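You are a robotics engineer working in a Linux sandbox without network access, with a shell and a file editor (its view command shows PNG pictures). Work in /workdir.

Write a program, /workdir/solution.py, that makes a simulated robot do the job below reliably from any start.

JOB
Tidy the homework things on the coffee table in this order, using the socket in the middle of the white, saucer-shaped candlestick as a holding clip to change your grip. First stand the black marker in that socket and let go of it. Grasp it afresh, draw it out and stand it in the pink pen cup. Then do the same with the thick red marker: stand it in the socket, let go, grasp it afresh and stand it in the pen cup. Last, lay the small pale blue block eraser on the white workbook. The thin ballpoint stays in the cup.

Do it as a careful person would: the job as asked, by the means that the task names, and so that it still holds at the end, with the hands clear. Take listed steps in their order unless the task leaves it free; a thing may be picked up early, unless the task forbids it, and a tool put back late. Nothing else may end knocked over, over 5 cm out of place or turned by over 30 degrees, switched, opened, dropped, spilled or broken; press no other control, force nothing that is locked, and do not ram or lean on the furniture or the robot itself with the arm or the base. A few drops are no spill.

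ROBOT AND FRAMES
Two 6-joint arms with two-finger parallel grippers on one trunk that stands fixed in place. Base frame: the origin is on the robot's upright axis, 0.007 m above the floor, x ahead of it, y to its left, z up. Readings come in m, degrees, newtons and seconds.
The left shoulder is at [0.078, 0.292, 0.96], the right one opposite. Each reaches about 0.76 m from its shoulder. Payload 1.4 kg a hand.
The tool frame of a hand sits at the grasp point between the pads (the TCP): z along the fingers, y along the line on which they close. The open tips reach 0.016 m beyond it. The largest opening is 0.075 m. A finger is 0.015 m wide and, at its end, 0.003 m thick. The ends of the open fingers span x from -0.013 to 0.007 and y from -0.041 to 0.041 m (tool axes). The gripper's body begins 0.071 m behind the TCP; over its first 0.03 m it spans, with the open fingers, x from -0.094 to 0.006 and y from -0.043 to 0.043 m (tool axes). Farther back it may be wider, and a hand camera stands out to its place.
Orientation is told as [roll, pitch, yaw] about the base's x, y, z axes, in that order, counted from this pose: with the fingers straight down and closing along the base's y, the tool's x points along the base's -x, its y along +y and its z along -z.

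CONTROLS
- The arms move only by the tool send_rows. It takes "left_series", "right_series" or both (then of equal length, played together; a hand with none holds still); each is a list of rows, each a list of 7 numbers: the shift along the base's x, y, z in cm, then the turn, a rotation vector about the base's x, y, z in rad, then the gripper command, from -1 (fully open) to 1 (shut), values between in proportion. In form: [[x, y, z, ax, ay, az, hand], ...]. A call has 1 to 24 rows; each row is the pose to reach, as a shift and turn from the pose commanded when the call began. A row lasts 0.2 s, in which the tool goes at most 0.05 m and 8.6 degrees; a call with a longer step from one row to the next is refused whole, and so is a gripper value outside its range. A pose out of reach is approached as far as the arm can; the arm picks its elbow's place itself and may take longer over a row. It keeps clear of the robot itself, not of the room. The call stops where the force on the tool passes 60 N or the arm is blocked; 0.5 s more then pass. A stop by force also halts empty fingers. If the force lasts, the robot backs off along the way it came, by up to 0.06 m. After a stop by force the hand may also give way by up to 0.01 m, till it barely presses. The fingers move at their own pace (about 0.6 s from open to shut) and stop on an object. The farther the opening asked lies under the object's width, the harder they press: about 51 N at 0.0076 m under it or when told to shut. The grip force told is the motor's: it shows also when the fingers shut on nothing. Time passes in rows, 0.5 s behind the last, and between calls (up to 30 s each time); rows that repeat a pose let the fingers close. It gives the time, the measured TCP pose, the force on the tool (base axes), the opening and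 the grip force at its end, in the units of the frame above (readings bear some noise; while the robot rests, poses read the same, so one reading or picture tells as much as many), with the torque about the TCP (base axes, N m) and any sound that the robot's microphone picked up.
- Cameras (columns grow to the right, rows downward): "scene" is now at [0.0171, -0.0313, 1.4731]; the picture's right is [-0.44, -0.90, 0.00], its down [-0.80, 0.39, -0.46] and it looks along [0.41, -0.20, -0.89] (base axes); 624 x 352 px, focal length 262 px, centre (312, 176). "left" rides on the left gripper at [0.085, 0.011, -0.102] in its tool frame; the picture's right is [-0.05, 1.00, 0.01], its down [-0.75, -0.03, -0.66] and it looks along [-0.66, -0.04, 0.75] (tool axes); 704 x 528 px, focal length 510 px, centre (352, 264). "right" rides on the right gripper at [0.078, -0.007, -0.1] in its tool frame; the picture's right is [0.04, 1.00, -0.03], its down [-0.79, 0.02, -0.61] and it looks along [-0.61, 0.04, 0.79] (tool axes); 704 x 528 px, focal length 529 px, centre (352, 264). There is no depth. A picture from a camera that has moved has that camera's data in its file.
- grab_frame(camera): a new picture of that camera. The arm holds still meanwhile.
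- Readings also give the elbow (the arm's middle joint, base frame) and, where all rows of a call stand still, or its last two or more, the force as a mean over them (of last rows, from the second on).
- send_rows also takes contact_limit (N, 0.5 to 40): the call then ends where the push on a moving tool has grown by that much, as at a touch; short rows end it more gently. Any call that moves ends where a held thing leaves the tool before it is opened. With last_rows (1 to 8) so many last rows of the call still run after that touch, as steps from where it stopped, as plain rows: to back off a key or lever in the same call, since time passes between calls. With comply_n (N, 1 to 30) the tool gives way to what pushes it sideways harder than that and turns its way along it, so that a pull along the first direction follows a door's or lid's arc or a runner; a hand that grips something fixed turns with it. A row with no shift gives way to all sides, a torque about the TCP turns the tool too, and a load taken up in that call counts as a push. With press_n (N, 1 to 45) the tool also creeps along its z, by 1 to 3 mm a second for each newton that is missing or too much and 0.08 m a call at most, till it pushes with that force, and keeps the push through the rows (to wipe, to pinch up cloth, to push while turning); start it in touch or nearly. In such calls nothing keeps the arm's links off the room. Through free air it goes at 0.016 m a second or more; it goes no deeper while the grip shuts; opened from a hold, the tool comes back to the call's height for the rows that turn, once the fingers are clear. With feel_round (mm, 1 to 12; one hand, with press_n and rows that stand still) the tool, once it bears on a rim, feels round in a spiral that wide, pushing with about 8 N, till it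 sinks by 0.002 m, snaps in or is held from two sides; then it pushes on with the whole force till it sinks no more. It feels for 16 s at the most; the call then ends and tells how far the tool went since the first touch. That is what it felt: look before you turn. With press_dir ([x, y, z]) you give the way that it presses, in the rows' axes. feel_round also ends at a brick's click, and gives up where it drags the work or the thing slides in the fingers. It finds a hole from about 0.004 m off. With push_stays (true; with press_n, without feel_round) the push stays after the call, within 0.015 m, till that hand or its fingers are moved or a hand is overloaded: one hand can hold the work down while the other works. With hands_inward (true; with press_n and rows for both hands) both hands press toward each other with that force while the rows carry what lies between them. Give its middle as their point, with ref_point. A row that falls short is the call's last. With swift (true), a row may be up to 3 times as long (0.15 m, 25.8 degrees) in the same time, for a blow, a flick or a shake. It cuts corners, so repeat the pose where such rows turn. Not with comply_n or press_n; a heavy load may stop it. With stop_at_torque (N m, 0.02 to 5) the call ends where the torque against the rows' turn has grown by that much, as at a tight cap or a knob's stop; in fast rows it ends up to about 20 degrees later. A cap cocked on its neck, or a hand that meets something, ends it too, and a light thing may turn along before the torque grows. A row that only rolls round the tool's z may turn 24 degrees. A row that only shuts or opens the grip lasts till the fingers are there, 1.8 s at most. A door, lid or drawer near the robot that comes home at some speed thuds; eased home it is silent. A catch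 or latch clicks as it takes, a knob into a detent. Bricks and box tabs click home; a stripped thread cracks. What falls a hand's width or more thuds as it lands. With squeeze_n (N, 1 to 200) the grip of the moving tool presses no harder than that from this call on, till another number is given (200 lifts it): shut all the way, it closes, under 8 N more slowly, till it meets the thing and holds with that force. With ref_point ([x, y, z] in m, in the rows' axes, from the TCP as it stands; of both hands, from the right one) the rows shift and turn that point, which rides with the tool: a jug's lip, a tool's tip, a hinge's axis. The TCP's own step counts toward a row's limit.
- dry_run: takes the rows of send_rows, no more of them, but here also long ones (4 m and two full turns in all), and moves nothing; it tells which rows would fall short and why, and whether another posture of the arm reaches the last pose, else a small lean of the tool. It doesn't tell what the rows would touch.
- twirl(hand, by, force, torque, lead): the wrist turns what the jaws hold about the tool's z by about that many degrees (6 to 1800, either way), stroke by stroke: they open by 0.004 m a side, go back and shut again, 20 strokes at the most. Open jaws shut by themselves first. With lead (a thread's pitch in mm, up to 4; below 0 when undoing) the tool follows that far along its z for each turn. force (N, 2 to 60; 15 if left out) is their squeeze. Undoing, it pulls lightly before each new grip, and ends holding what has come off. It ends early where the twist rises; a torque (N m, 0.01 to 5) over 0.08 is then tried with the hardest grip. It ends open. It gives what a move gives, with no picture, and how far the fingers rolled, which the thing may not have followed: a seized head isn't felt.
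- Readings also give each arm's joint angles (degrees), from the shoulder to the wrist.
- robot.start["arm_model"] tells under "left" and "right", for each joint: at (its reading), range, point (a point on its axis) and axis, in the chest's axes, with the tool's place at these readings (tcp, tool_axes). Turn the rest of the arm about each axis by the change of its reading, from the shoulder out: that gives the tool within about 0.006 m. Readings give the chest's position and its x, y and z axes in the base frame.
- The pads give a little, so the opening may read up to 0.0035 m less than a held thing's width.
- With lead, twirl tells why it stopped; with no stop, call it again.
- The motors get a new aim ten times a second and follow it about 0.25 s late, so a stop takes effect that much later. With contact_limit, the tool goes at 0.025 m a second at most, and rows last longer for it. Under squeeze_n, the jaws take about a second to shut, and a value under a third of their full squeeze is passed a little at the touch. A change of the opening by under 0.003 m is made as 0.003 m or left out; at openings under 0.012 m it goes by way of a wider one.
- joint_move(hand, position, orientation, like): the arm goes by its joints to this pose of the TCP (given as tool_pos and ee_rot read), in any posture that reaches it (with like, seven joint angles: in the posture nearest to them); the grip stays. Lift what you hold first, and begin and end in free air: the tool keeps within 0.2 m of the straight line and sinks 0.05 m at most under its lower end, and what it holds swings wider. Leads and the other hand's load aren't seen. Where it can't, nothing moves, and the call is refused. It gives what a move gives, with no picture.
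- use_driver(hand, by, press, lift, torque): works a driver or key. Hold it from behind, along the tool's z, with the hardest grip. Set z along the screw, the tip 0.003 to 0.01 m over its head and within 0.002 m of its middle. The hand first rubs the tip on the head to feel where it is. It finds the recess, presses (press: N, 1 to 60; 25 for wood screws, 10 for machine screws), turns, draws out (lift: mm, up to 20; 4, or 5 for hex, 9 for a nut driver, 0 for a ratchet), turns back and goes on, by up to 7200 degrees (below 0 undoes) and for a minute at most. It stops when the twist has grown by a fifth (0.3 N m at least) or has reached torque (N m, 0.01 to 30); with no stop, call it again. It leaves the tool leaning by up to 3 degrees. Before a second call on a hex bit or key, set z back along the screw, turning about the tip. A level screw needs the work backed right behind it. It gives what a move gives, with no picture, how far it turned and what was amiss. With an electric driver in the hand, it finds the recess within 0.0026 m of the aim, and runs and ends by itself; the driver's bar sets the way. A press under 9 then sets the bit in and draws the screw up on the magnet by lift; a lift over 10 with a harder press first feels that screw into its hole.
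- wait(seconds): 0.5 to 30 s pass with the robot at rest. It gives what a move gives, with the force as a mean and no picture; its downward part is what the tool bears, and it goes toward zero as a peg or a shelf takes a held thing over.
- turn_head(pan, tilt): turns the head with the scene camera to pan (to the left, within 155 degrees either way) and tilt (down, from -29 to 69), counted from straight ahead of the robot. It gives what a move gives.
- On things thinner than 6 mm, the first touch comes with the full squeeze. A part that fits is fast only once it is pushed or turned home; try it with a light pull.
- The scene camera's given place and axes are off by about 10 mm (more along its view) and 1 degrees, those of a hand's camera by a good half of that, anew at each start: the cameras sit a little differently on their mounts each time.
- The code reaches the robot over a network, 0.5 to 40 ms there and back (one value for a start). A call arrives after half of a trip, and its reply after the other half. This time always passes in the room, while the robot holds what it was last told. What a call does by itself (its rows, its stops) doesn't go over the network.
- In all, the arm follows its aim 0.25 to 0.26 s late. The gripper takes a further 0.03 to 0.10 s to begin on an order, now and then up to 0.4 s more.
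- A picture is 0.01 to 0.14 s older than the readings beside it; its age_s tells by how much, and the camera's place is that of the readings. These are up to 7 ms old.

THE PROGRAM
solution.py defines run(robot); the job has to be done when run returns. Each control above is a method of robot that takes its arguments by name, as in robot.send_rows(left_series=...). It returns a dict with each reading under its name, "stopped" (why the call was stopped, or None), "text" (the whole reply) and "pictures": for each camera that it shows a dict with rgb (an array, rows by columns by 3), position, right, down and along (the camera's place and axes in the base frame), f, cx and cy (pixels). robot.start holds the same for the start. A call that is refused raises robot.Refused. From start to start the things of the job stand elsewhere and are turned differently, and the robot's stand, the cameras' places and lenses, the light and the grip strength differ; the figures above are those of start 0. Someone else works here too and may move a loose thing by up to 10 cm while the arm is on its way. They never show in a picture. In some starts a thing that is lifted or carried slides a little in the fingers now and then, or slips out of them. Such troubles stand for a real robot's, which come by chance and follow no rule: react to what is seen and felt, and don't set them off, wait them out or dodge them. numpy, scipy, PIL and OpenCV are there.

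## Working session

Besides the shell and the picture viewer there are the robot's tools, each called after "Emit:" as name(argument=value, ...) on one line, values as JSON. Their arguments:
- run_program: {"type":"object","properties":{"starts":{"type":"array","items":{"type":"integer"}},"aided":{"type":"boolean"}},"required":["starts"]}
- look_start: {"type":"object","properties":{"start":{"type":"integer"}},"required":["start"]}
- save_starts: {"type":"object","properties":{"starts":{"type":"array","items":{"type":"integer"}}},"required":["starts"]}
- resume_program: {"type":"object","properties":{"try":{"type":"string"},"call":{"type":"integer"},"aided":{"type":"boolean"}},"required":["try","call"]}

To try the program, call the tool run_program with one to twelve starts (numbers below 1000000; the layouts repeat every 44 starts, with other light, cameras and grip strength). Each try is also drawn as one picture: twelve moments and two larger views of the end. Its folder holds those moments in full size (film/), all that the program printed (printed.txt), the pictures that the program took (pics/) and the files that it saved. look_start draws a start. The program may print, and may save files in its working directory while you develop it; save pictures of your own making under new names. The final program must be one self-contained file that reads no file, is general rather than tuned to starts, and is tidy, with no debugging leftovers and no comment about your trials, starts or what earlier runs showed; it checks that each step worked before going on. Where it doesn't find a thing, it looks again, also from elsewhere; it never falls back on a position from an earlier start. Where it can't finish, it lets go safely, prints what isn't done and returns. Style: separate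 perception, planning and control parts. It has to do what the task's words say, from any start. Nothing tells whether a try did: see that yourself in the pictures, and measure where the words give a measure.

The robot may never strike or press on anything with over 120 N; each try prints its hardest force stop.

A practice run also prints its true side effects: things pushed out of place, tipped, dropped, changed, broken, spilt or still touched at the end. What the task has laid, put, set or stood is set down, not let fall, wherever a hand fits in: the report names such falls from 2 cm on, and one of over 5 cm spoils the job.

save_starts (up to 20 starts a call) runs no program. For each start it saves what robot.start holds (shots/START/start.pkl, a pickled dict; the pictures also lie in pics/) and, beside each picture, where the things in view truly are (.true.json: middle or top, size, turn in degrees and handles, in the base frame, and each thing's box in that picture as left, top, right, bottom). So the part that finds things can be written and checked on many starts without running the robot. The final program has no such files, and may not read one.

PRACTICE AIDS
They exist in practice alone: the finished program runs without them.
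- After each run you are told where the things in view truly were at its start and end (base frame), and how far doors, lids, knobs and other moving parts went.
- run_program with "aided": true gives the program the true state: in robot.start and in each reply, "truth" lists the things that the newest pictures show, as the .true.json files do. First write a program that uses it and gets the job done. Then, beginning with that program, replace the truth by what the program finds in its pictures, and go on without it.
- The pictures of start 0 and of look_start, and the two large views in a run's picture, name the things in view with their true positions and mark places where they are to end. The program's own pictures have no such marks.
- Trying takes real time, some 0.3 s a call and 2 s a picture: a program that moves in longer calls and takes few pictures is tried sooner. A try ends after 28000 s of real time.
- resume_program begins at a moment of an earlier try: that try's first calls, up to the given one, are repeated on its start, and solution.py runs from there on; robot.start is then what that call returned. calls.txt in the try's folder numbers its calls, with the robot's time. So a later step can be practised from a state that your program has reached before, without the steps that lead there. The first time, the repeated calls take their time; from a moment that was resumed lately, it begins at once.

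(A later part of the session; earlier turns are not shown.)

```bash
cd /workdir/dev && cat parts/p4_plan.py
```

```text
# ======================================================================================
# Planning, 1: free space, routes and viewpoints
# ======================================================================================

RANDOM = np.random.default_rng(0)
FINGERS_DOWN = turn(np.pi * Y)
FINGERTIP = np.array([0.005, 0.0, 0.0155])
ENOUGH = 0.012  # clearance or reach margin beyond which a plan gets no better
EXPLORED_RADIUS, CLUTTER_HEIGHT = 0.25, 0.15  # farther from the known things, others may stand

# The hand as balls (x, y, z, radius) in mm; a finger's y counts from its pad. Fingertips and
# loads are meant to touch things, so their balls are smaller by ENOUGH.
FINGER_BALLS = np.array([(2, 1.5, 13, -10), (0, 3, -2, -8), (-16, 3, -2, -8), (0, 6, -22, 4),
                         (-34, 5, -24, 5), (-2, 11, -48, 13), (-32, 9, -50, 13), (-60, 6, -48, 12),
                         (-85, 6, -60, 13), (-4, 13, -72, 14), (-45, 10, -72, 14)]) / 1000
BODY_BALLS = np.array([(x, y, -88, 24) for x in (-76, -44, -12) for y in (-25, 25)]
                      + [(-44, 0, z, 43) for z in (-115, -155, -190)] + [(40, 0, -115, 18)]) / 1000


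class Space:
    """The room that one arm has, with its present load and a given opening."""

    def __init__(self, arm, world, opening=None, without=(), loaded=True, other_stays=False):
        self.linkage, self.floor = arm.linkage(), world.table.height()
        self.explored = KDTree(np.reshape(world.supported + list(world.last_place.values()), (-1, 3))[:, :2])
        self.capsules = world.capsules(without) + [(0 * Z, 0.85 * Z, 0.09)]
        self.capsules.append((*(np.outer([-0.4, 0.4], Y) + [STAND_EDGE_X - 0.03, 0, STAND_Z]), 0.013))
        joints = arm.other.joints() if other_stays else parked(arm.other.side)
        other = [origin(f) for f in arm.other.linkage().frames(joints)[1:]]
        self.capsules += [(a, b, 0.065) for a, b in zip(other, other[1:])]
        finger = FINGER_BALLS + [0, (arm.opening if opening is None else opening) / 2, 0, 0]
        balls = [finger, finger * [1, -1, 1, 1], BODY_BALLS, np.r_[origin(arm.mount()), 0.022]]
        load = arm.load
        self.leeway = 0.07 if load else 0.4
        if load and loaded:
            extent = load.kind.extent()
            spine = np.outer(np.linspace(-0.5, 0.5, 15), np.eye(3)[extent.argmax()] * np.ptp(extent))
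            middle = (load.kind.corners.min(0) + load.kind.corners.max(0)) / 2
            balls.append(np.c_[place(load.local(), spine + middle), np.full(15, extent.min() / 2 - ENOUGH)])
        self.balls = np.vstack(balls)

    def clearance(self, q):
        _, elbow, wrist, _, tool = self.linkage.frames(q)
        forearm = np.linspace(origin(elbow), origin(wrist), 5, axis=-2)
        centres = np.concatenate([place(tool, self.balls[:, :3]), forearm], -2)
        height = centres[..., 2] - self.floor
        explored = EXPLORED_RADIUS - self.explored.query(centres[..., :2])[0]
        distance = np.clip(explored, height - CLUTTER_HEIGHT, height)
        for a, b, radius in self.capsules:
            distance = np.minimum(distance, segment_distance(centres, a, b) - radius)
        return (distance - np.r_[self.balls[:, 3], [0.04] * 5]).min(-1)

    def ease(self, *stages, enough=ENOUGH):
        """For stacks of tool poses: the least of reach margin and clearance over the stages."""
        joints = [self.linkage.joints(poses) for poses in stages]
        ease = np.min([np.minimum(self.linkage.margin(q) * 2, enough) for q in joints], 0)
        for q in joints:
            open_ = ease > -0.001
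            if open_.any():
                ease[open_] = np.minimum(ease[open_], self.clearance(q[open_]))
        return ease

    def route(self, start, goal):
        """Joint waypoints of a short way that keeps well clear, and its least clearance."""
        best = np.linspace(start, goal, 4)
        for count, spread in ((1, 0), (120, 1.0), (60, 0.4), (60, 0.2)):
            paths = np.repeat(best[None], count, 0)
            if spread == 1.0:
                paths[1:, 1:3] = start + times(RANDOM.uniform([0, 0.6], [0.4, 1], (count - 1, 2)), goal - start)
                paths[1:, 1:3] += times(RANDOM.uniform(0, 1, (count - 1, 2)), np.array([0, -35, 25, 10, 0, 0]) * DEG)
            noise = RANDOM.normal(0, np.array([5, 7, 9, 9, 6, 6]) * DEG, (count - 1, 2, 6))
            paths[1:, 1:3] += spread * noise * RANDOM.uniform(0.1, 1, (count - 1, 1, 1))
            q = np.linspace(paths[:, :-1], paths[:, 1:], 10, axis=2).reshape(count, -1, 6)
            steps = norm(np.gradient(q, axis=1) * [0.5, 0.5, 0.4, 0.25, 0.2, 0.12])
            clearance = self.clearance(q)
            tight = np.maximum(0.055 - clearance, 0) / 0.02
            strained = np.maximum(0.004 - self.linkage.margin(q), 0) / 0.002
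            hand = origin(self.linkage.tool(q))
            astray = np.maximum(segment_distance(hand, hand[0, 0], hand[0, -1]) - self.leeway, 0) / 0.03
            cost = (steps * (1 + tight ** 4 + strained ** 2 + astray ** 2)).sum(1)
            best, least = paths[cost.argmin()], clearance[cost.argmin()].min()
            if count == 1 and cost[0] < 1.1 * steps.sum():
                break
        return best[1:], least


def viewpoints(arm, world, points, distances, tilts, count=5000):
    """Reachable joint poses whose picture would show the points.

    Gives the joints, the camera poses and the share of the points in plain view.
    """
    view = arm.blank_view()
    roomy = cv2.erode(view.free, np.ones((25, 25)), borderValue=0)
    middle = (points.min(0) + points.max(0)) / 2
    lean = times(np.tan(RANDOM.uniform(*tilts, count) * DEG), heading(RANDOM.uniform(0, 7, count)))
    ray = unit(lean - Z)
    aim = view.rays(view.centre + RANDOM.uniform([-110, -190], [110, 10], (count, 2)))
    cameras = (shift(middle - times(RANDOM.uniform(*distances, count), ray)) @ swing(-Z, ray) @ FINGERS_DOWN
               @ turn(times(RANDOM.uniform(-np.pi, np.pi, count), Z)) @ swing(aim, Z))
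    tools = cameras @ inverse(arm.mount())
    usable = Space(arm, world).ease(tools, enough=0.05) > 0.03
    cameras, tools = cameras[usable], tools[usable]
    if not len(tools):
        raise Setback('no viewpoint is in reach')
    shown = sample(roomy, view.pixels(place(inverse(cameras), points)), cv2.INTER_NEAREST) > 0
    if CUP in world.things:
        cup = world.things[CUP].position()
        sight = np.linspace(points[None], origin(cameras)[:, None], 12)
        behind = (segment_distance(sight, cup + 0.03 * Z, cup + 0.1 * Z) < 0.05).any(0)
        shown &= ~behind | (norm((points - cup) * LEVEL) < 0.07) & (points[:, 2] > cup[2] + 0.04)
    return arm.joints_for(tools), cameras, shown.mean(-1)


def outskirts(body):
    """Points on and just round a resting thing: what a good picture of it shows."""
    base = footing(body)
    corners = place(inverse(base), body.corners())
    low, high = corners.min(0) - 0.015 * LEVEL, corners.max(0) + 0.015 * LEVEL
    return place(base, np.stack(grid(*[np.linspace(*ends) for ends in zip(low, high, (4, 3, 2))]), -1))


def plan_view(arm, world, points, distances=(0.22, 0.42), tilts=(0, 35), unlike=None):
    """Joints for a near, steep view of the points; from another side than the view `unlike`."""
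    q, cameras, shown = viewpoints(arm, world, points, distances, tilts)
    offset = origin(cameras) - points.mean(0)
    merit = 6 * shown - 3 * norm(offset) + 3 * unit(offset)[:, 2] - 0.12 * norm(q - arm.joints())
    if unlike is not None:
        merit += 4 * np.minimum(norm(unit(offset) - unit(origin(unlike.camera()) - points.mean(0))), 0.3)
    return q[merit.argmax()]


def plan_calibration(arm, world, count):
    """Views of the candlestick and the cup from postures that differ as much as possible."""
    points = np.vstack([world.things[CANDLESTICK].corners()[::2], world.things[CUP].corners()[::8]])
    q, _, shown = viewpoints(arm, world, points, (0.25, 0.48), (0, 42), count=12000)
    q = q[shown >= min(0.9, np.quantile(shown, 0.7))]
    chosen = [q[norm(q - arm.joints()).argmin()]]
    while len(chosen) < count:
        gaps = norm((q[:, None] - chosen) * [1.5, 1.5, 1.2, 1, 1, 0.45]).min(1)
        chosen.append(q[gaps.argmax()])
    tours = np.array([[chosen[0], *rest] for rest in itertools.permutations(chosen[1:])])
    return tours[abs(np.diff(tours, axis=1)).max(-1).sum(1).argmin()]


def parked(side):
    return np.array([SIDES[side] * 48, 22, 108, 38, 0, 0]) * DEG


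# ======================================================================================
# Planning, 2: grips and places
# ======================================================================================

class Grips:
    """Tool poses in a thing's frame, how much each is disliked, and each one's ease later on."""

    def __init__(self, poses, dislike):
        self.poses, self.dislike = poses, dislike
        self.later = {side: np.full(len(poses), ENOUGH) for side in SIDES}


def pen_grip(height, slant, pad):
    """The tool's pose on a pen that rises along z from the origin; slant 0 is from above."""
    return shift(times(height, Z)) @ turn(times(np.pi - slant, Y)) @ turn(np.pi * Z) @ shift(-pad)


def lying_grips(pen, end, height, slant, bank):
    """Grips on a lying pen, in its footing; height counts from the plain (1) or cap end (-1)."""
    pad = FINGERTIP - pen.radius * (times(np.cos(slant), X) + times(np.sin(slant), Z))
    upright = pen_grip(height, slant, pad)
    lying = turn(times((1 - end) * np.pi / 2, Z)) @ pen.rest @ shift(-pen.length / 2 * Z)
    return lying @ turn(times(bank, Z)) @ upright, upright


def socket_stances(world):
    """Poses for the lower end of a pen in the socket, and how much each is disliked."""
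    leans = np.vstack([0 * X] + [tilt * DEG * heading(np.arange(6) * 60 * DEG) for tilt in (3, 6)])
    lean, spin = grid(np.arange(len(leans)), np.arange(0, 360, 6) * DEG)
    floor = world.things[CANDLESTICK].position() + SOCKET_FLOOR * Z
    return shift(floor) @ turn(leans[lean]) @ turn(times(spin, Z)), 0.3 * norm(leans[lean]) ** 2


def socket_ease(space, tools):
    return space.ease(tools, shift(0.1 * Z) @ tools, shift(0.025 * Z) @ tools @ shift(-0.05 * Z))


def plan_socket_stance(arm, world):
    """How to stand the held marker in the socket, counted from the candlestick's middle."""
    stances, dislike = socket_stances(world)
    tools = stances @ arm.load.grip()
    ease = socket_ease(Space(arm, world, 0.06, loaded=False), tools)
    merit = ease - dislike - 0.0005 * abs(arm.joints_for(tools)[:, 5])
    return shift(-world.things[CANDLESTICK].position()) @ stances[merit.argmax()]


def grips_for_socket(arms, world, pen):
    """Grips on a lying marker from which the hand can turn it upright and see its lower end."""
    heights = np.arange(pen.length - 0.095, pen.length - 0.044, 0.01)
    slants = np.arange(50, 81, 6) * DEG
    bank, height, slant = grid(np.array([-9, 0, 9]) * DEG, heights, slants)
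    poses, upright = lying_grips(pen, 1, height, slant, bank)
    grips = Grips(poses, 0.012 * abs(bank) + 0.03 * (slant - 63 * DEG) ** 2
                  + 0.04 * abs(height - heights[1]))
    stances, dislike = socket_stances(world)
    for side, arm in arms.items():
        space = Space(arm, world, 0.06, without=[pen])
        tools = stances @ upright[:len(heights) * len(slants), None]
        grips.later[side] = np.tile((socket_ease(space, tools) - dislike).max(1), 3)
    return grips


def grips_for_carrying(kind):
    """Grips from above on a lying marker, or on the eraser by its sides or by its ends."""
    if kind is ERASER:
        way, slant, bank = grid(np.arange(8), np.arange(-48, 49, 12) * DEG, np.arange(-18, 19, 9) * DEG)
        yaw, off = np.c_[grid([0, np.pi], [-0.014, 0, 0.014]), grid([-np.pi / 2, np.pi / 2], 0)][:, way]
        by_ends = way >= 6
        bank = np.where(by_ends, 0.4 * bank, bank)
        poses = (shift(0.007 * Z + times(off, X)) @ turn(times(yaw, Z)) @ turn(times(bank, X))
                 @ turn(times(slant, Y)) @ FINGERS_DOWN @ shift([0.002, 0, -0.015]))
        return Grips(poses, 0.15 * abs(off) + 0.004 * abs(slant) + 0.016 * abs(bank) + 0.003 * by_ends)
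    end, off, slant, bank = grid([1, -1], [-0.04, -0.02, 0, 0.03], np.array([42, 55, 70, 85, 100]) * DEG,
                                 np.array([-17, -9, 0, 9, 17]) * DEG)
    return Grips(lying_grips(kind, end, kind.length / 2 + off, slant, bank)[0],
                 0.04 * abs(off) + 0.07 * bank ** 2 + 0.008 * (slant - 75 * DEG) ** 2)


def lowering_ease(space, tools):
    return space.ease(tools, shift(0.05 * Z) @ tools)


def workbook_spots(world):
    """Footings for the eraser well inside the workbook, and how much each is disliked."""
    x, y, yaw = grid(np.linspace(-0.09, 0.09, 7), np.linspace(-0.05, 0.05, 5), np.arange(0, 360, 20) * DEG)
    spots = shift(np.c_[x, y, 0 * x + WORKBOOK.extent()[2]]) @ turn(times(yaw, Z))
    return footing(world.things[WORKBOOK]) @ spots, 0.06 * np.hypot(x, 1.5 * y)


def grips_for_workbook(arms, world):
    grips = grips_for_carrying(ERASER)
    spots, dislike = workbook_spots(world)
    for side, arm in arms.items():
        space = Space(arm, world, 0.045, without=[ERASER, WORKBOOK])
        grips.later[side] = (lowering_ease(space, spots[::5] @ grips.poses[:, None]) - dislike[::5]).max(1)
    return grips


def plan_laying(arm, world, spots, dislike, without=()):
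    """The best (merit, footing, grip) to lay the load down at one of these footings."""
    grips = [arm.load.kind.rest @ turn(roll * Z) @ inverse(arm.load.local()) for roll in (0, np.pi)]
    grip = min(grips, key=lambda grip: grip[2, 2])
    ease = lowering_ease(Space(arm, world, arm.opening + 0.02, without, loaded=False), spots @ grip)
    merit = ease - dislike - 0.0005 * norm(arm.joints_for(spots @ grip) - arm.joints())
    return merit.max(), spots[merit.argmax()], grip


def pick_opening(world, kind, grip):
    """Wide for tolerance, but narrow where the fingers lean sideways or pass close to a neighbour."""
    if kind is ERASER:
        return np.where(abs(grip[..., 0, 1]) > 0.5, FULLY_OPEN, 0.045)
    middle = world.things[kind].position()
    gap = min(segment_distance(middle, a, b) - radius for a, b, radius in world.capsules([kind]))
    return np.maximum(np.minimum(2 * gap - 0.014, 0.036 - 0.05 * abs(grip[..., 2, 1])), 0.023).round(3)


def pick_merits(arm, world, kind, footings, grips):
    """For each footing and grip, how good it is to pick the thing up so with this arm."""
    later, openings = grips.later[arm.side], pick_opening(world, kind, grips.poses)
    merits = np.full((len(footings), len(later)), -1.0)
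    for opening in np.unique(openings[later > 0]):
        these = (later > 0) & (openings == opening)
        ease = lowering_ease(Space(arm, world, opening, without=[kind]), footings[:, None] @ grips.poses[these])
        merits[:, these] = np.minimum(ease, later[these]) + 0.2 * (ease + later[these] - 2 * ENOUGH)
    return merits - grips.dislike - 0.001 * (not arm.calibration.done)


def plan_pick(arms, world, kind, grips):
    """The best (merit, arm, grip) for a thing as it lies."""
    here = footing(world.things[kind])[None]
    options = [(pick_merits(arm, world, kind, here, grips)[0], arm) for arm in arms.values()]
    merits, arm = max(options, key=lambda option: option[0].max())
    return merits.max(), arm, grips.poses[merits.argmax()]


def free_spots(world, kind, count):
    """Footings clear of the other things, between places where the table is known to bear."""
    borne = np.vstack([world.supported, world.things[CANDLESTICK].corners()])
    hull = cv2.convexHull(borne[:, :2].astype(np.float32))
    tries = RANDOM.uniform(hull.min((0, 1)), hull.max((0, 1)), (30 * count, 2))
    inside = np.array([cv2.pointPolygonTest(hull, tuple(p), True) for p in tries]) > 0.005
    centres = np.c_[tries[inside], np.full(inside.sum(), world.table.height())]
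    spots = shift(centres) @ turn(times(RANDOM.uniform(-np.pi, np.pi, len(centres)), Z))
    spine = place(spots, np.outer(np.linspace(-0.5, 0.5, 11), kind.extent().max() * X) + 0.008 * Z)
    room = np.min([segment_distance(spine, a, b) - r for a, b, r in world.capsules([kind])], (0, 2))
    roomy = np.argsort(-np.minimum(room, 0.025), kind='stable')[:count]
    return spots[roomy], room[roomy]


def plan_relay(arms, world, kind, grips):
    """The best (merit, arm, grip, footing) to lay a thing on its way to where the wanted grip is in reach."""
    spots, room = free_spots(world, kind, 250 if kind is ERASER else 700)
    carrying = grips_for_carrying(kind)
    here, there = (np.array([pick_merits(arm, world, kind, footings, carrying) for arm in arms.values()])
                   for footings in (footing(world.things[kind])[None], spots))
    there = np.minimum(there, room[:, None] - 0.012)
    onward = np.max([pick_merits(arm, world, kind, spots, grips) for arm in arms.values()], (0, 2))[:, None]
    second_leg = np.minimum(there, np.minimum(there, onward).max(1, keepdims=True)).max((0, 2))[:, None]
    onward = np.maximum(onward, second_leg - 0.005) + 0.03 * np.minimum(room[:, None] - 0.05, 0)
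    stages = np.broadcast_arrays(here, there, onward)
    merits = 0.8 * np.min(stages, 0) + 0.2 * np.mean(stages, 0)
    side, spot, grip = np.unravel_index(merits.argmax(), merits.shape)
    return merits.max(), list(arms.values())[side], carrying.poses[grip], spots[spot]


def cup_stances(world, pen, count=6):
    """Poses for a pen's lower end in the cup, clear of wall and other pens, and their dislike."""
    foot_way, foot_out, top_way, top_out = grid(np.arange(12) * 30 * DEG, [0.003, 0.007, 0.0105],
                                                np.arange(18) * 20 * DEG, [0.005, 0.011, 0.017])
    foot = times(foot_out, heading(foot_way)) + CUP_FLOOR * Z
    lean = unit(times(top_out, heading(top_way)) + CUP_TOP * Z - foot)
    stances = shift(world.things[CUP].position() + foot) @ swing(Z, lean)
    spine = place(stances, np.outer(np.linspace(0.006, 0.23, 30), Z))
    room = np.minimum(CUP_FLOOR_RADIUS + 0.002 - foot_out, CUP_TOP_RADIUS - 0.01 - top_out) - pen.radius
    for other in world.pens_in(CUP):
        distance = segment_distance(spine, *pen_ends(other.pose(), other.kind)).min(1)
        room = np.minimum(room, distance - pen.radius - other.kind.radius)
    dislike = 0.01 * np.arccos(lean[:, 2]) - room
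    best = [np.where(top_way == way, dislike, 1).argmin() for way in np.unique(top_way)]
    best = sorted(best, key=lambda i: dislike[i])[:count]
    stance, spin = grid(best, np.arange(0, 360, 12) * DEG)
    return stances[stance] @ turn(times(spin, Z)), 1.5 * (dislike[stance] - dislike.min())


CUP_HOVER = CUP_TOP + 0.025


def cup_ease(arm, world, pen, stances, grip):
    space = Space(arm, world, 0.035, without=[pen, CUP], loaded=False)
    return space.ease(stances @ shift(CUP_HOVER * Z) @ grip, stances @ grip)


def plan_cup_stance(arm, world):
    """How to stand the held marker in the cup, counted from the cup's middle."""
    stances, dislike = cup_stances(world, arm.load.kind)
    ease = cup_ease(arm, world, arm.load.kind, stances, arm.load.grip())
    merit = ease - dislike - 0.0005 * norm(arm.joints_for(stances @ arm.load.grip()) - arm.joints())
    return shift(-world.things[CUP].position()) @ stances[merit.argmax()]


def lower_end(body):
    """The frame at a standing pen's lower end, with z up along the pen."""
    low, high = pen_ends(body.pose(), body.kind)
    return shift(low) @ swing(Z, unit(high - low))


def plan_regrasp(arms, world, pen):
    """The best (merit, arm, grip) near the top of the pen in the socket, with the cup in mind."""
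    slants = np.array([-55, -40, -25, -12, 0, 10, 20, 32, 44, 56, 66]) * DEG
    hides_end = np.exp(-((slants - 38 * DEG) / (14 * DEG)) ** 2) + 1.2 * (slants < 0)
    upright = pen_grip(pen.length - 0.026 + 0 * slants, slants, np.array([-0.004, 0, 0.004]))
    grips = turn(times(np.arange(0, 360, 10) * DEG, Z)) @ upright[:, None]
    foot = lower_end(world.things[pen])
    stances, dislike = cup_stances(world, pen)
    options = []
    for arm in arms.values():
        later = (cup_ease(arm, world, pen, stances, upright[:, None]) - dislike).max(1)[:, None]
        space = Space(arm, world, 0.045, without=[pen])
        now = space.ease(foot @ grips, foot @ grips @ shift(-0.06 * Z), shift(origin(foot) + 0.06 * Z) @ grips)
        twist = norm(arm.joints_for(foot @ grips)[..., 4:])
        merits = (0.8 * np.minimum(now, later) + 0.1 * (now + later) - 0.0005 * twist
                  - (0.005 * hides_end + 0.001 * abs(slants - 10 * DEG))[:, None]
                  - 0.002 * (not arm.calibration.done))
        options.append((merits.max(), arm, grips.reshape(-1, 4, 4)[merits.argmax()]))
    return max(options, key=lambda option: option[0])
```

```bash
cd /workdir/dev && cat parts/p5_control.py; cat devtail.py build.sh ed.py tr.sh take.py
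```

```text
# ======================================================================================
# Control
# ======================================================================================

class Setback(Exception):
    """A step did not go as planned; the job looks again and decides what to do."""


class Arm:
    """Moves one arm in true coordinates, allowing for its calibration and its joints' friction."""

    FRICTION_LAG = np.array([0.19, 0.72, 0.22, 0.25, 0.36, 0.26]) * DEG + BACKLASH

    def __init__(self, robot, side):
        self.robot, self.side, self.calibration = robot, side, Calibration(side)
        self.other = self.load = self.lost = None
        self.grip = -1.0
        self.told_joints, self.backlash, self.lag = np.zeros((3, 6))
        self.note(robot.start)
        self.look(robot.start['pictures'].get(side))

    def note(self, reply):
        rotation = Rotation.from_euler('xyz', reply[self.side + '_ee_rot'], degrees=True)
        told = frame(rotation.as_matrix(), reply[self.side + '_tool_pos']) @ FINGERS_DOWN
        before, self.told_joints = self.told_joints, self.calibration.nominal.joints(told)
        self.backlash = np.clip(self.backlash + before - self.told_joints, -BACKLASH, BACKLASH)
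        self.opening = reply[self.side + '_gripper_width']

    def linkage(self):
        return self.calibration.linkage()

    def offset(self, told):
        """How far the joints truly are from these readings, apart from their backlash."""
        calibration = self.calibration
        return calibration.joint_error.value + self.view.slack.value + calibration.nominal.droop(told)

    def readings_for(self, joints):
        return joints - self.offset(joints - self.offset(joints))

    def joints(self):
        return self.told_joints + self.offset(self.told_joints) + self.backlash

    def joints_for(self, poses):
        return self.linkage().joints(poses)

    def pose(self):
        return self.linkage().tool(self.joints())

    def mount(self):
        return self.view.mount()

    def look(self, picture=None):
        picture = picture or self.robot.grab_frame(camera=self.side)['pictures'][self.side]
        self.view = HandView(picture, self.calibration, self.told_joints, self.backlash, self.opening)
        return self.masked(self.view) if self.calibration.done else self.view

    def masked(self, view):
        view.hide_hand()
        if self.load:
            view.hide(Outline(self.load, view).pixels, margin=3)
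        return view

    def blank_view(self):
        """The latest view with only the hand, as it is now, masked: for planning the next."""
        view = copy.copy(self.view)
        view.opening = self.opening
        return self.masked(view)

    def send(self, changes):
        """Play rows, each given as a shift and a rotation vector from where the call begins."""
        rows = [[*map(float, np.r_[100 * moved, turned]), self.grip] for moved, turned in changes]
        try:
            reply = self.robot.send_rows(**{self.side + '_series': rows})
        except self.robot.Refused as refusal:
            raise Setback(f'a move was refused: {refusal}') from refusal
        self.note(reply)
        if self.load and self.opening < 0.006:
            self.lost, self.load = (self.load.kind, origin(self.pose() @ self.load.local())), None
            raise Setback(f'the {self.lost[0].name} slipped out of the fingers')
        if reply['stopped']:
            raise Setback(f"the {self.side} arm stopped: {reply['stopped']}")

    def follow(self, waypoints, pace=1.0):
        """Go through joint waypoints; the command leads each joint by its friction lag."""
        corners = self.readings_for(np.vstack([self.joints(), waypoints]))
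        fine = np.linspace(corners[:-1], corners[1:], 40, axis=1).reshape(-1, 6)
        poses = self.calibration.nominal.tool(fine)
        steps = inverse(poses[:-1]) @ poses[1:]
        rows = np.r_[0, np.cumsum(np.maximum(norm(origin(steps)) / 0.033, norm(turn_of(steps)) / (6 * DEG)))]
        eased = np.interp(np.linspace(0, 1, int(rows[-1] / pace) + 3), [0, 0.2, 0.8, 1], [0, 0.13, 0.87, 1])
        path = np.transpose([np.interp(eased * rows[-1], rows, column) for column in fine.T])
        commands = [path[0] + self.lag]
        for before, q in zip(path, path[1:]):
            self.lag = np.clip(self.lag + 12 * (q - before), -self.FRICTION_LAG, self.FRICTION_LAG)
            commands.append(q + self.lag)
        poses = self.calibration.nominal.tool(np.array(commands + commands[-1:]))
        for first in range(0, len(poses) - 1, 24):
            start, part = poses[first], poses[first + 1:first + 25]
            self.send(zip(origin(part) - origin(start), turn_of(part @ inverse(start))))

    def glide(self, goal, pace=0.5):
        """Go in a straight line."""
        start = self.pose()
        part = np.linspace(0, 1, 7)[1:]
        poses = turn(times(part, turn_of(goal @ inverse(start)))) @ start
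        poses[:, :3, 3] = origin(start) + times(part, origin(goal) - origin(start))
        self.follow(self.joints_for(poses), pace)

    def approach(self, goal, way, gaps):
        """Go to a pose by stops at these distances before it; no joint that bears weight reverses."""
        for gap in gaps:
            if dot(origin(goal) - origin(self.pose()), way) > gap + 0.001:
                self.glide(shift(-gap * way) @ goal)

    def descend_to(self, goal):
        """Come to a pose from above, as the arm does most exactly."""
        if self.joints_for(goal)[1] < self.joints()[1] + 0.7 * DEG:
            self.glide(shift(0.03 * Z) @ goal)
        self.approach(goal, -Z, [0.006])
        self.glide(goal)

    def inch(self, offset):
        """A short step that the joints' friction has already been taken up for."""
        joints = np.array([self.joints(), self.joints_for(shift(offset) @ self.pose())])
        start, end = self.calibration.nominal.tool(self.readings_for(joints))
        moved, turned = origin(end) - origin(start), turn_of(end @ inverse(start))
        self.send([(moved / 2, turned / 2), (moved, turned)])

    def touch_down(self, goal, beyond, way=-Z):
        """Go on till the tool or its load is borne; gives how far beyond the goal that was."""
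        def depth():
            return dot(origin(self.pose()) - origin(goal), way)

        pressed = 0.0
        while depth() < beyond:
            before = depth()
            step = np.clip(0.3 * abs(before), 0.003, 0.009)
            astray = origin(self.pose()) - origin(goal) - before * way
            self.inch(step * way - np.clip(0.4 * astray, -0.001, 0.001))
            pressed = max(0.0, pressed + step - (depth() - before) - 0.0003)
            if pressed > 0.0017 + 0.45 * step:
                reached = depth()
                self.inch(-pressed * way)
                return min(reached, beyond)
        return np.inf

    def open(self, opening=FULLY_OPEN):
        self.load = None
        if abs(opening - self.opening) > 0.002 or self.grip == 1:
            self.grip = float(max(-1, 1 - 2 * opening / FULLY_OPEN))
            self.send([(0 * Z, 0 * Z)] * 3)

    def grasp(self, body):
        """Shut the fingers on a thing and note how it sits between them."""
        before, self.grip = self.opening, 1.0
        self.send([(0 * Z, 0 * Z)] * 4)
        held = inverse(self.pose()) @ body.pose()
        width = body.kind.extent()[abs(held[1, :3]).argmax()]
        if not width - 0.007 < self.opening < width + 0.006:
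            self.open(before)
            raise Setback(f'the fingers did not shut on the {body.kind.name}')
        if isinstance(body.kind, Pen):
            along = unit(axis(held, 2) * [1, 0, 1])
            held = frame(np.transpose([np.cross(Y, along), Y, along]), origin(held) * [1, 0, 1])
        self.load = Held(body.kind, held)


# ---- dev only
import pickle, time, traceback
LOG, TRACE = [], []
class Tap:
    def __init__(s, robot):
        s.r, s.start, s.Refused = robot, robot.start, robot.Refused
        s.log('start', {}, robot.start)
    def log(s, name, k, r):
        LOG.append((name, k, {**r, 'pictures': {c: {a: b for a, b in p.items() if a != 'rgb'} for c, p in r.get('pictures', {}).items()}}))
    def __getattr__(s, name):
        def call(**k):
            _flush()
            r = getattr(s.r, name)(**k); s.log(name, k, r); return r
        return call
def _short(a):
    if isinstance(a, Kind): return a.name
    if isinstance(a, Arm): return a.side
    if isinstance(a, Body): return '%s:%.2f' % (a.kind.name, getattr(a, 'score', -1))
    if isinstance(a, (float, np.floating)): return '%.4f' % a
    if isinstance(a, (bool, np.bool_, str)) or a is None: return str(a)
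    if isinstance(a, tuple): return ' '.join(filter(None, map(_short, a)))
    if isinstance(a, np.ndarray) and a.shape == (3,): return str(a.round(2))
    return ''
DEPTH = [0]
def _trace(owner, name):
    f = owner[name] if isinstance(owner, dict) else getattr(owner, name)
    def g(*a, **k):
        i = len(TRACE); TRACE.append('%3d %s%s(%s)' % (len(LOG) - 1, ' ' * DEPTH[0], name, _short(a))); DEPTH[0] += 1
        try:
            r = f(*a, **k); TRACE[i] += ' -> ' + _short(r) if r is not None or name.startswith('detect') else ''; return r
        except Setback as e:
            TRACE[i] += ' !! %s' % e; raise
        finally: DEPTH[0] -= 1
    owner.__setitem__(name, g) if isinstance(owner, dict) else setattr(owner, name, g)
for _o, _ns in ((Job, [n for n in vars(Job) if n[0] != '_' and n != 'run']), (Scout, 'survey check find find_standing locate glance'.split()), (World, [n for n in vars(World) if n[:5] in ('detec', 'track')]),
                (Arm, ['touch_down', 'grasp']), (globals(), ['plan_pick', 'plan_relay', 'plan_regrasp', 'measure_held'])):
    for _n in _ns: _trace(_o, _n)
VIEWS, PEND, JOB, PRIOR = [], [], [], {}
def _flush():
    while PEND and JOB:
        a, v, i = PEND.pop(); W = JOB[0].world
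        if not i: continue
        th = {k.name: (b.pose(), b.carrier is W.table) for k, b in W.things.items()}
        VIEWS.append(dict(i=i, v=v, done=False, side=a.side, q=v.joints, prior=a.load and PRIOR[a.side], load=a.load and (a.load.kind.name, a.load.local()), f=v.focal, opening=v.opening, esize=ERASER.size.value,
                          npic=sum(len(r['pictures']) for _, _, r in LOG[1:i + 1])))
        for o in VIEWS:
            if not o['done']: o.update(cam=o['v'].camera(), tool=o['v'].tool(), h=W.table.height(), things=th, done=a.calibration.done)
def _wrap(owner, name, after):
    f = getattr(owner, name)
    def g(s, *a, **k):
        r = f(s, *a, **k); after(s, r); return r
    setattr(owner, name, g)
_wrap(Arm, 'look', lambda s, v: PEND.append((s, v, len(LOG) - 1)))
_wrap(Arm, 'grasp', lambda s, r: PRIOR.__setitem__(s.side, (s.load.local(), len(LOG) - 1)))
_wrap(Job, '__init__', lambda s, r: JOB.append(s))
_run = run
def run(robot):
    try: _run(Tap(robot))
    except Exception: print(traceback.format_exc()[-700:])
    finally:
        _flush(); pickle.dump([{k: v for k, v in o.items() if k != 'v'} for o in VIEWS], open('views.pkl', 'wb'))
        pickle.dump(LOG, open('log.pkl', 'wb')); open('trace.txt', 'w').write('\n'.join(TRACE) + '\n')
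#!/bin/sh
cd /workdir/dev; cat parts/p*.py > ../solution.py; [ "$1" = final ] || cat devtail.py >> ../solution.py; python3 -c "exec(open('../solution.py').read())"
import glob
def sub(a,b,n=1):
    hit=[f for f in glob.glob('/workdir/dev/parts/p*.py') if a in open(f).read()]
    assert len(hit)==1,(len(hit),a[:80]);s=open(hit[0]).read();assert n==0 or s.count(a)==n,(s.count(a),a[:80]);open(hit[0],'w').write(s.replace(a,b))
def redef(head,new):
    """replace the def/class that starts with this line"""
    hit=[f for f in glob.glob('/workdir/dev/parts/p*.py') if '\n'+head in open(f).read()];assert len(hit)==1,(hit,head)
    L=open(hit[0]).read().split('\n');I=[i for i,l in enumerate(L) if l.startswith(head)];assert len(I)==1,head;i=I[0];ind=len(head)-len(head.lstrip());j=i+1
    while j<len(L) and (not L[j].strip() or len(L[j])-len(L[j].lstrip())>ind): j+=1
    k=j
    while not L[k-1].strip(): k-=1
    open(hit[0],'w').write('\n'.join(L[:i]+(new.strip('\n').split('\n')+L[k:] if new.strip() else L[j:])))
#!/bin/sh
# short trace
d=$(ls -d /workdir/runs/*$1 | tail -1); echo $d
grep -v -E '^ *[0-9]+ +(detect\(|check\(|persist|detect_pen)' $d/trace.txt | sed -e 's/ marker//g; s/candlestick/cs/g; s/:0.00//g' | cut -c1-120 | awk -v a=${2:-0} -v b=${3:-99999} '$1>=a && $1<=b'
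"""take.py NNN: views.pkl -> data/"""
import sys,glob,pickle,os,truth as tr
for d in glob.glob(f'/workdir/runs/{sys.argv[1]}*'):
    L=pickle.load(open(d+'/log.pkl','rb'));V=pickle.load(open(d+'/views.pkl','rb'));P=sorted(glob.glob(d+'/pics/*.png'),key=lambda f:int(f.split('/')[-1].split('_')[0]))[2:];T={};j=0
    for o in V:
        while j<=o['i']: tr.parse(L[j][2].get('truth',[]),T);j+=1
        o.update(T=dict(T),fresh=list(tr.parse(L[o['i']][2].get('truth',[]))),file=P[o['npic']],run=os.path.basename(d))
    pickle.dump(V,open('/workdir/dev/data/'+os.path.basename(d)+'.pkl','wb'))
```

```bash
cd /workdir/dev && cat parts/p6_job.py
```

```text
# ======================================================================================
# The job
# ======================================================================================

GOOD_PLAN = 0.004


class Scout:
    """Looks about with the head and the hands, and keeps the world up to date."""

    def __init__(self, robot, arms, world):
        self.robot, self.arms, self.world = robot, arms, world

    def travel(self, arm, joints):
        """Take an arm to these joints by a clear way, with the other arm parked."""
        if norm(arm.other.joints() - parked(arm.other.side)) > 0.3 and norm(joints - parked(arm.side)) > 0.3:
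            self.travel(arm.other, parked(arm.other.side))
        space = Space(arm, self.world, other_stays=True)
        waypoints, clearance = space.route(arm.joints(), joints)
        if clearance < min(0, space.clearance(arm.joints())) - 0.003:
            raise Setback(f'the {arm.side} arm has no clear way')
        arm.follow(waypoints)

    def go(self, arm, pose):
        self.travel(arm, arm.joints_for(pose))

    def rise(self, arm):
        """Lift a hand straight out from among the things."""
        poses = shift(times(np.arange(0, 0.19, 0.02), Z)) @ arm.pose()
        joints = arm.joints_for(poses)
        clearance = np.minimum(Space(arm, self.world).clearance(joints), 0.035)
        best = np.where(arm.linkage().margin(joints) > -0.002, clearance, -1).argmax()
        if best:
            arm.glide(poses[best])

    def park(self):
        for arm in sorted(self.arms.values(), key=lambda arm: -arm.pose()[2, 3]):
            if norm(arm.joints() - parked(arm.side)) > 0.3:
                self.travel(arm, parked(arm.side))

    def scene_view(self, toward=None):
        if toward is not None:
            self.robot.turn_head(pan=float(np.arctan2(toward[1], toward[0]) / DEG), tilt=66)
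        view = SceneView(self.robot.grab_frame(camera='scene')['pictures']['scene'], self.world.scene_mount)
        stand = [(STAND_EDGE_X, -0.4), (STAND_EDGE_X, 0.4), (-0.1, 0.4), (-0.1, -0.4)]
        view.hide(view.project(np.c_[stand, [STAND_Z] * 4]), margin=1)
        for arm in self.arms.values():
            links = [origin(f) for f in arm.linkage().frames(arm.joints())]
            for link, radius in zip(zip(links, links[1:]), (0.04, 0.04, 0.04, 0.035)):
                distance = norm(np.mean(link, 0) - origin(view.camera()))
                view.hide(view.project(np.array(link)), margin=int(radius / distance * view.focal))
        return view

    def survey(self):
        """Find the things roughly with the head camera, beginning with the cup."""
        world = self.world
        self.park()
        for pan in (0, -40, 40, -80, 80):
            view = self.scene_view(heading(pan * DEG))
            cup = world.detect(view, CUP, 0.5 * heading(pan * DEG), 0.45)
            candlestick = cup and world.detect(view, CANDLESTICK, cup.position(), 0.3, least=0.4)
            if candlestick:
                break
        else:
            raise Setback('the pen cup and the candlestick are not in sight')
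        others = [world.detect(view, kind, cup.position(), radius, least=0.55)
                  for kind, radius in ((WORKBOOK, 0.48), (ERASER, 0.33), (RED, 0.3))]
        for found in filter(None, [cup, candlestick, *others]):
            world.sighted(found, view, same_within=0)
        world.refine()
        self.calibrate(self.nearest_arm(world.things[CANDLESTICK].position()))
        world.supported += [world.things[kind].position() for kind in (CUP, CANDLESTICK)]
        return True

    def glance(self, kind):
        """Where the head camera sees a thing, if it does."""
        world = self.world
        if kind is BLACK:
            return None
        if not any(arm.load for arm in self.arms.values()):
            self.park()
        view = self.scene_view(world.last_place[CUP])
        found = world.detect(view, kind, world.last_place[CUP], 0.5, least=0.45)
        return found and found.position()

    def nearest_arm(self, point):
        """The arm to look at a point with: one that is at work anyway, unless it is much farther."""
        def effort(arm):
            busy = norm(arm.joints() - parked(arm.side)) > 0.3
            return (norm((point - origin(arm.linkage().root)) * LEVEL)
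                    - 0.1 * arm.calibration.done - 0.08 * busy - bool(arm.load))

        return min(self.arms.values(), key=effort)

    def calibrate(self, arm):
        """Learn an arm's errors from views of its fingers, the candlestick and the cup."""
        if arm.calibration.done:
            return
        world, views = self.world, []
        arm.open()
        for joints in plan_calibration(arm, world, 6):
            self.travel(arm, joints)
            views.append(arm.look())
        world.sightings += fit_fingers(views)
        seen = 0
        for view in views:
            view.hide_hand()
            for kind in (CANDLESTICK, CUP):
                found = world.detect(view, kind, world.things[kind].position(), 0.09, UNSURE_LIFTS)
                seen += bool(found) and world.sighted(found, view, same_within=np.inf) < 0.15
        world.refine()
        if seen < 6:
            raise Setback(f'the {arm.side} camera did not see the candlestick and the cup')
        arm.calibration.done = True

    def look_at(self, points, **wishes):
        arm = self.nearest_arm(points.mean(0))
        self.calibrate(arm)
        self.travel(arm, plan_view(arm, self.world, points, **wishes))
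        return arm.look()

    def check(self, view, kind, centre=None, radius=0.12):
        """Look for a resting thing in a picture; gives how far it is from its believed place."""
        world = self.world
        detect = world.detect_pen if isinstance(kind, Pen) else world.detect
        found = detect(view, kind, world.things[kind].position() if centre is None else centre, radius)
        if not found:
            return np.nan
        gap = world.sighted(found, view)
        world.refine()
        return gap

    def areas(self, kind):
        """Where to search for a thing, the likeliest place first."""
        places = self.world.last_place
        yield places.get(kind, places.get(RED if kind is BLACK else None))
        yield self.glance(kind)
        back = np.arctan2(-places[CUP][1], -places[CUP][0])
        for angle in (25, -25, 80, -80, 150, -150):
            yield places[CUP] + 0.21 * heading(back + angle * DEG)

    def find(self, kind):
        """Look for a resting thing with a hand camera, till two pictures agree on its place."""
        world = self.world
        areas = (area for area in self.areas(kind) if area is not None)
        ring = heading(np.arange(12) * 30 * DEG)
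        while True:
            view = None
            for _ in range(4 * (kind in world.things)):
                view = self.look_at(outskirts(world.things[kind]), unlike=view,
                                    distances=(0.22, 0.42 + 0.12 * (kind is WORKBOOK)))
                gap = self.check(view, kind)
                if gap < 0.012:
                    world.supported.append(world.things[kind].position())
                    return True
                if np.isnan(gap):
                    break
            if kind not in (CUP, CANDLESTICK):
                world.things.pop(kind, None)
            area = next(areas, None)
            if area is None:
                return False
            area = np.r_[area[:2], world.table.height()]
            view = self.look_at(area + np.vstack([0.05 * ring, 0.1 * ring, 0.15 * ring]), distances=(0.35, 0.52))
            self.check(view, kind, area, 0.2)

    def find_standing(self, pen, holder):
        """Look from two sides at how the pens lean in a holder; tells whether this one is there."""
        world = self.world
        ring = heading(np.arange(12) * 30 * DEG)
        points = np.vstack([0.05 * ring + 0.01 * Z, 0.04 * ring + 0.12 * Z, 0.05 * ring + 0.2 * Z])
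        tilts = (4, 22) if holder is CUP else (18, 36)
        views = []
        for _ in range(4):
            views.append(self.look_at(world.things[holder].position() + points, distances=(0.27, 0.4),
                                      tilts=tilts, unlike=views[-1] if views else None))
            if self.check(views[-1], holder) > 0.01:
                del views[:-1]
            if len(views) < 2:
                continue
            if pen in world.sight_standing(views[-2:], pen, holder):
                return True
        return False

    def locate(self, pen, holders):
        """In which of these holders a marker stands (None: it lies on the table)."""
        believed = self.world.holder_of(pen)
        for holder in sorted(holders, key=lambda holder: holder is not believed):
            if self.find_standing(pen, holder) if holder else self.find(pen):
                return holder
            self.world.things.pop(pen, None)
        raise Setback(f'the {pen.name} is not to be found')


class Hands:
    """Takes things up and puts them down."""

    def __init__(self, arms, world, scout):
        self.arms, self.world, self.scout = arms, world, scout
        self.doubted = {}

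    def expect(self, seen, kind):
        """Break off for a new look at a thing that isn't seen, unless such a look found it unmoved."""
        position = self.world.things[kind].position()
        if not seen and norm(position - self.doubted.pop(kind, np.inf)) > 0.012:
            self.doubted[kind] = position
            raise Setback(f'the {kind.name} is not seen where it was')

    def pick(self, arm, kind, grip):
        """Take a resting thing off the table."""
        world, scout = self.world, self.scout
        scout.calibrate(arm)
        scout.go(arm, shift(0.06 * Z) @ footing(world.things[kind]) @ grip)
        view = arm.look()
        if kind is not ERASER:
            self.expect(world.track_pen(view, kind), kind)
        elif not scout.check(view, kind, radius=0.02) < 0.015:
            self.expect(False, kind)
        arm.open(pick_opening(world, kind, grip))
        goal = footing(world.things[kind]) @ grip
        arm.approach(goal, -Z, (0.04, 0.027, 0.008))
        arm.touch_down(goal, beyond=-0.001 if kind is ERASER else 0.008)
        arm.grasp(world.things[kind])
        del world.things[kind]
        arm.glide(shift(0.05 * Z) @ arm.pose())

    def lay(self, arm, spot, grip):
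        """Set the load down on a footing and let go."""
        kind = arm.load.kind
        arm.approach(spot @ grip, -Z, [0.03])
        arm.touch_down(spot @ grip, beyond=0.025)
        arm.open(arm.opening + 0.018)
        self.world.put(kind, spot)
        self.world.last_place[kind] = origin(spot)
        arm.glide(shift(0.06 * Z) @ arm.pose())
        arm.open()

    def fetch(self, kind, grips):
        """Take a thing in one of these grips; if none is in reach, only lay it where one will be."""
        merit, arm, grip = plan_pick(self.arms, self.world, kind, grips)
        relay = plan_relay(self.arms, self.world, kind, grips) if merit < GOOD_PLAN else [-1]
        if max(merit, relay[0]) < -0.02:
            raise Setback(f'the {kind.name} cannot be reached')
        if merit > relay[0] - 0.002:
            self.pick(arm, kind, grip)
            return arm
        _, arm, grip, spot = relay
        self.pick(arm, kind, grip)
        self.scout.go(arm, shift(0.05 * Z) @ spot @ grip)
        self.lay(arm, spot, grip)
        return None

    def aim_at_socket(self, arm):
        """Hover with a marker and look at its lower end and the socket; gives the pose to end at."""
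        world, views = self.world, []
        socket, load = world.things[CANDLESTICK], arm.load
        stance = plan_socket_stance(arm, world)

        def above(height, beyond=0.0):
            away = -unit(axis(stance @ load.grip(), 0) * LEVEL)
            return shift(socket.position() + beyond * away) @ stance @ shift(height * Z) @ arm.load.grip()

        self.scout.go(arm, above(0.1))
        for height, beyond in ((0.065, 0.008), (0.045, 0), (0.038, 0)):
            views.append(arm.look())
            seen = socket is not world.things[CANDLESTICK]
            found = world.detect_socket(views[-1], socket, 0.003 if seen else 0.016)
            self.expect(found or seen or len(views) != 2, CANDLESTICK)
            socket = found or socket
            arm.load = measure_held(load, views)
            arm.descend_to(above(height, beyond))
        return above(0), -axis(stance, 2)

    def let_stand(self, arm, holder, opening):
        """Let go of a marker whose lower end is down in a holder, and draw the hand back."""
        world, pen = self.world, arm.load.kind
        stance = shift(-world.things[holder].position()) @ arm.pose() @ inverse(arm.load.grip())
        arm.open(opening)
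        world.put(holder, footing(world.things[holder]))
        world.things[pen] = world.standing(pen, holder, origin(stance), axis(stance, 2))
        world.last_place[pen] = world.things[holder].position()
        arm.glide(shift(0.025 * Z) @ arm.pose() @ shift(-0.05 * Z))
        arm.open()

    def stand_in_socket(self, arm):
        goal, way = self.aim_at_socket(arm)
        mouth = shift((SOCKET_FLOOR - SOCKET_TOP) * way) @ goal
        if arm.touch_down(mouth, 0.012, way) < np.inf or arm.touch_down(goal, 0.02, way) == np.inf:
            raise Setback(f'the {arm.load.kind.name} did not go into the socket')
        self.let_stand(arm, CANDLESTICK, FULLY_OPEN)

    def regrasp(self, pen):
        """Grasp the marker in the socket afresh and draw it out."""
        world, scout = self.world, self.scout
        merit, arm, grip = plan_regrasp(self.arms, world, pen)
        if merit < -0.015:
            raise Setback(f'the {pen.name} cannot be taken from the socket to the cup')
        scout.calibrate(arm)
        scout.go(arm, lower_end(world.things[pen]) @ grip @ shift(-0.06 * Z))
        view = arm.look()
        if Outline(world.things[CANDLESTICK], view).visible.mean() > 0.4:
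            self.expect(scout.check(view, CANDLESTICK) < 0.01, CANDLESTICK)
        self.expect(world.track_pen(view, pen), pen)
        arm.open(0.045)
        foot = lower_end(world.things[pen])
        arm.approach(foot @ grip, axis(foot @ grip, 2), (0.035, 0.012, 0))
        arm.grasp(world.things[pen])
        del world.things[pen]
        world.put(CANDLESTICK, footing(world.things[CANDLESTICK]))
        pivot = world.things[CANDLESTICK].position() + 0.02 * Z
        upright = shift(pivot) @ swing(axis(foot, 2), Z) @ shift(-pivot) @ arm.pose()
        arm.glide(shift(0.008 * Z) @ upright, pace=0.3)
        arm.approach(shift(0.06 * Z) @ upright, Z, (0.045, 0.03, 0))
        return arm

    def stand_in_cup(self, arm):
        world, scout, pen = self.world, self.scout, arm.load.kind
        stance = plan_cup_stance(arm, world)

        def above(height):
            return shift(world.things[CUP].position()) @ stance @ shift(height * Z) @ arm.load.grip()

        scout.go(arm, above(CUP_HOVER))
        view = arm.look()
        arm.load = measure_held(arm.load, [view])
        if Outline(world.things[CUP], view).visible.mean() < 0.4:
            view = scout.scene_view()
        self.expect(scout.check(view, CUP, radius=0.05) < 0.015, CUP)
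        arm.descend_to(above(CUP_TOP + 0.005))
        if not -0.014 < arm.touch_down(above(0), 0.025, -axis(stance, 2)) < np.inf:
            raise Setback(f'the {pen.name} did not go down to the bottom of the cup')
        self.let_stand(arm, CUP, 0.035)

    def lay_on_workbook(self, arm):
        world, scout = self.world, self.scout
        spots, dislike = workbook_spots(world)
        _, spot, grip = plan_laying(arm, world, spots, dislike, without=[WORKBOOK])
        scout.go(arm, shift(0.06 * Z) @ spot @ grip)
        self.expect(scout.check(scout.scene_view(), WORKBOOK, radius=0.04) < 0.02, WORKBOOK)
        self.lay(arm, spot, grip)

    def put_down(self, arm):
        """Get rid of a load safely: on a free spot, else in the socket, else right beneath."""
        spots, room = free_spots(self.world, arm.load.kind, 600)
        merit, spot, grip = plan_laying(arm, self.world, spots, np.maximum(0.025 - room, 0))
        try:
            if merit < -0.002 and arm.load.kind is not ERASER:
                self.stand_in_socket(arm)
            else:
                self.scout.go(arm, shift(0.05 * Z) @ spot @ grip)
                self.lay(arm, spot, grip)
        except Setback:
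            if arm.load:
                arm.touch_down(arm.pose(), beyond=0.2)
                arm.open()

    def recover(self):
        """After a setback, get both hands free and clear."""
        for arm in self.arms.values():
            self.scout.rise(arm)
            if arm.load:
                self.put_down(arm)
                self.scout.rise(arm)
            if arm.lost:
                self.world.last_place.update([arm.lost])
                arm.lost = None
            arm.open()


class Job:
    """Looks at how far each part of the job has got, and takes the next step from there."""

    def __init__(self, robot):
        self.arms = {side: Arm(robot, side) for side in SIDES}
        self.arms['left'].other, self.arms['right'].other = self.arms['right'], self.arms['left']
        self.world = World()
        self.scout = Scout(robot, self.arms, self.world)
        self.hands = Hands(self.arms, self.world, self.scout)
        self.stood_in_socket = set()

    def persist(self, advance, setbacks=7):
        """Advance a part of the job till it is seen to be done."""
        troubled = False
        for _ in range(20):
            try:
                if troubled:
                    self.hands.recover()
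                troubled = False
                if advance():
                    return
            except Setback as setback:
                troubled, setbacks = True, setbacks - 1
                if not setbacks:
                    raise
                print(f'Trying again: {setback}.')
        raise Setback('too many attempts')

    def deliver(self, arm, put, look_again, attempts=4):
        """Put a load in its place, looking at that place again after a failure."""
        for left in reversed(range(attempts)):
            try:
                return put(arm)
            except Setback as setback:
                if not left or not arm.load:
                    raise
                print(f'Trying again: {setback}.')
                self.scout.rise(arm)
                look_again()

    def look_over_table(self):
        for kind in (ERASER, RED, WORKBOOK):
            self.scout.find(kind)
        self.scout.find_standing(BALLPOINT, CUP)
        return True

    def advance_marker(self, pen):
        scout, hands = self.scout, self.hands
        holder = scout.locate(pen, [CANDLESTICK] + [CUP] * (pen in self.stood_in_socket) + [None])
        if holder is CANDLESTICK:
            self.stood_in_socket.add(pen)
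            self.deliver(hands.regrasp(pen), hands.stand_in_cup, lambda: scout.find_standing(BALLPOINT, CUP))
        elif holder is None:
            arm = hands.fetch(pen, grips_for_socket(self.arms, self.world, pen))
            if arm:
                self.deliver(arm, hands.stand_in_socket, lambda: scout.find(CANDLESTICK))
        return holder is CUP

    def advance_eraser(self):
        scout, hands, world = self.scout, self.hands, self.world
        if not (scout.find(WORKBOOK) and scout.find(ERASER)):
            raise Setback('the eraser or the workbook is not to be found')
        if world.on_workbook(world.things[ERASER].corners()):
            return True
        arm = hands.fetch(ERASER, grips_for_workbook(self.arms, world))
        if arm:
            self.deliver(arm, hands.lay_on_workbook, lambda: scout.find(WORKBOOK))
        return False

    def run(self):
        parts = {'find the table': self.scout.survey,
                 'look over the things': self.look_over_table,
                 'stand the black marker in the cup': lambda: self.advance_marker(BLACK),
                 'stand the red marker in the cup': lambda: self.advance_marker(RED),
                 'lay the eraser on the workbook': self.advance_eraser}
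        try:
            for name in list(parts):
                self.persist(parts[name])
                del parts[name]
        except Setback as setback:
            print(f'Not done, as {setback}:', '; '.join(parts) + '.')
        try:
            self.hands.recover()
            self.scout.park()
        except Setback as setback:
            print(f'The hands are not drawn back, as {setback}.')


def run(robot):
    Job(robot).run()
```

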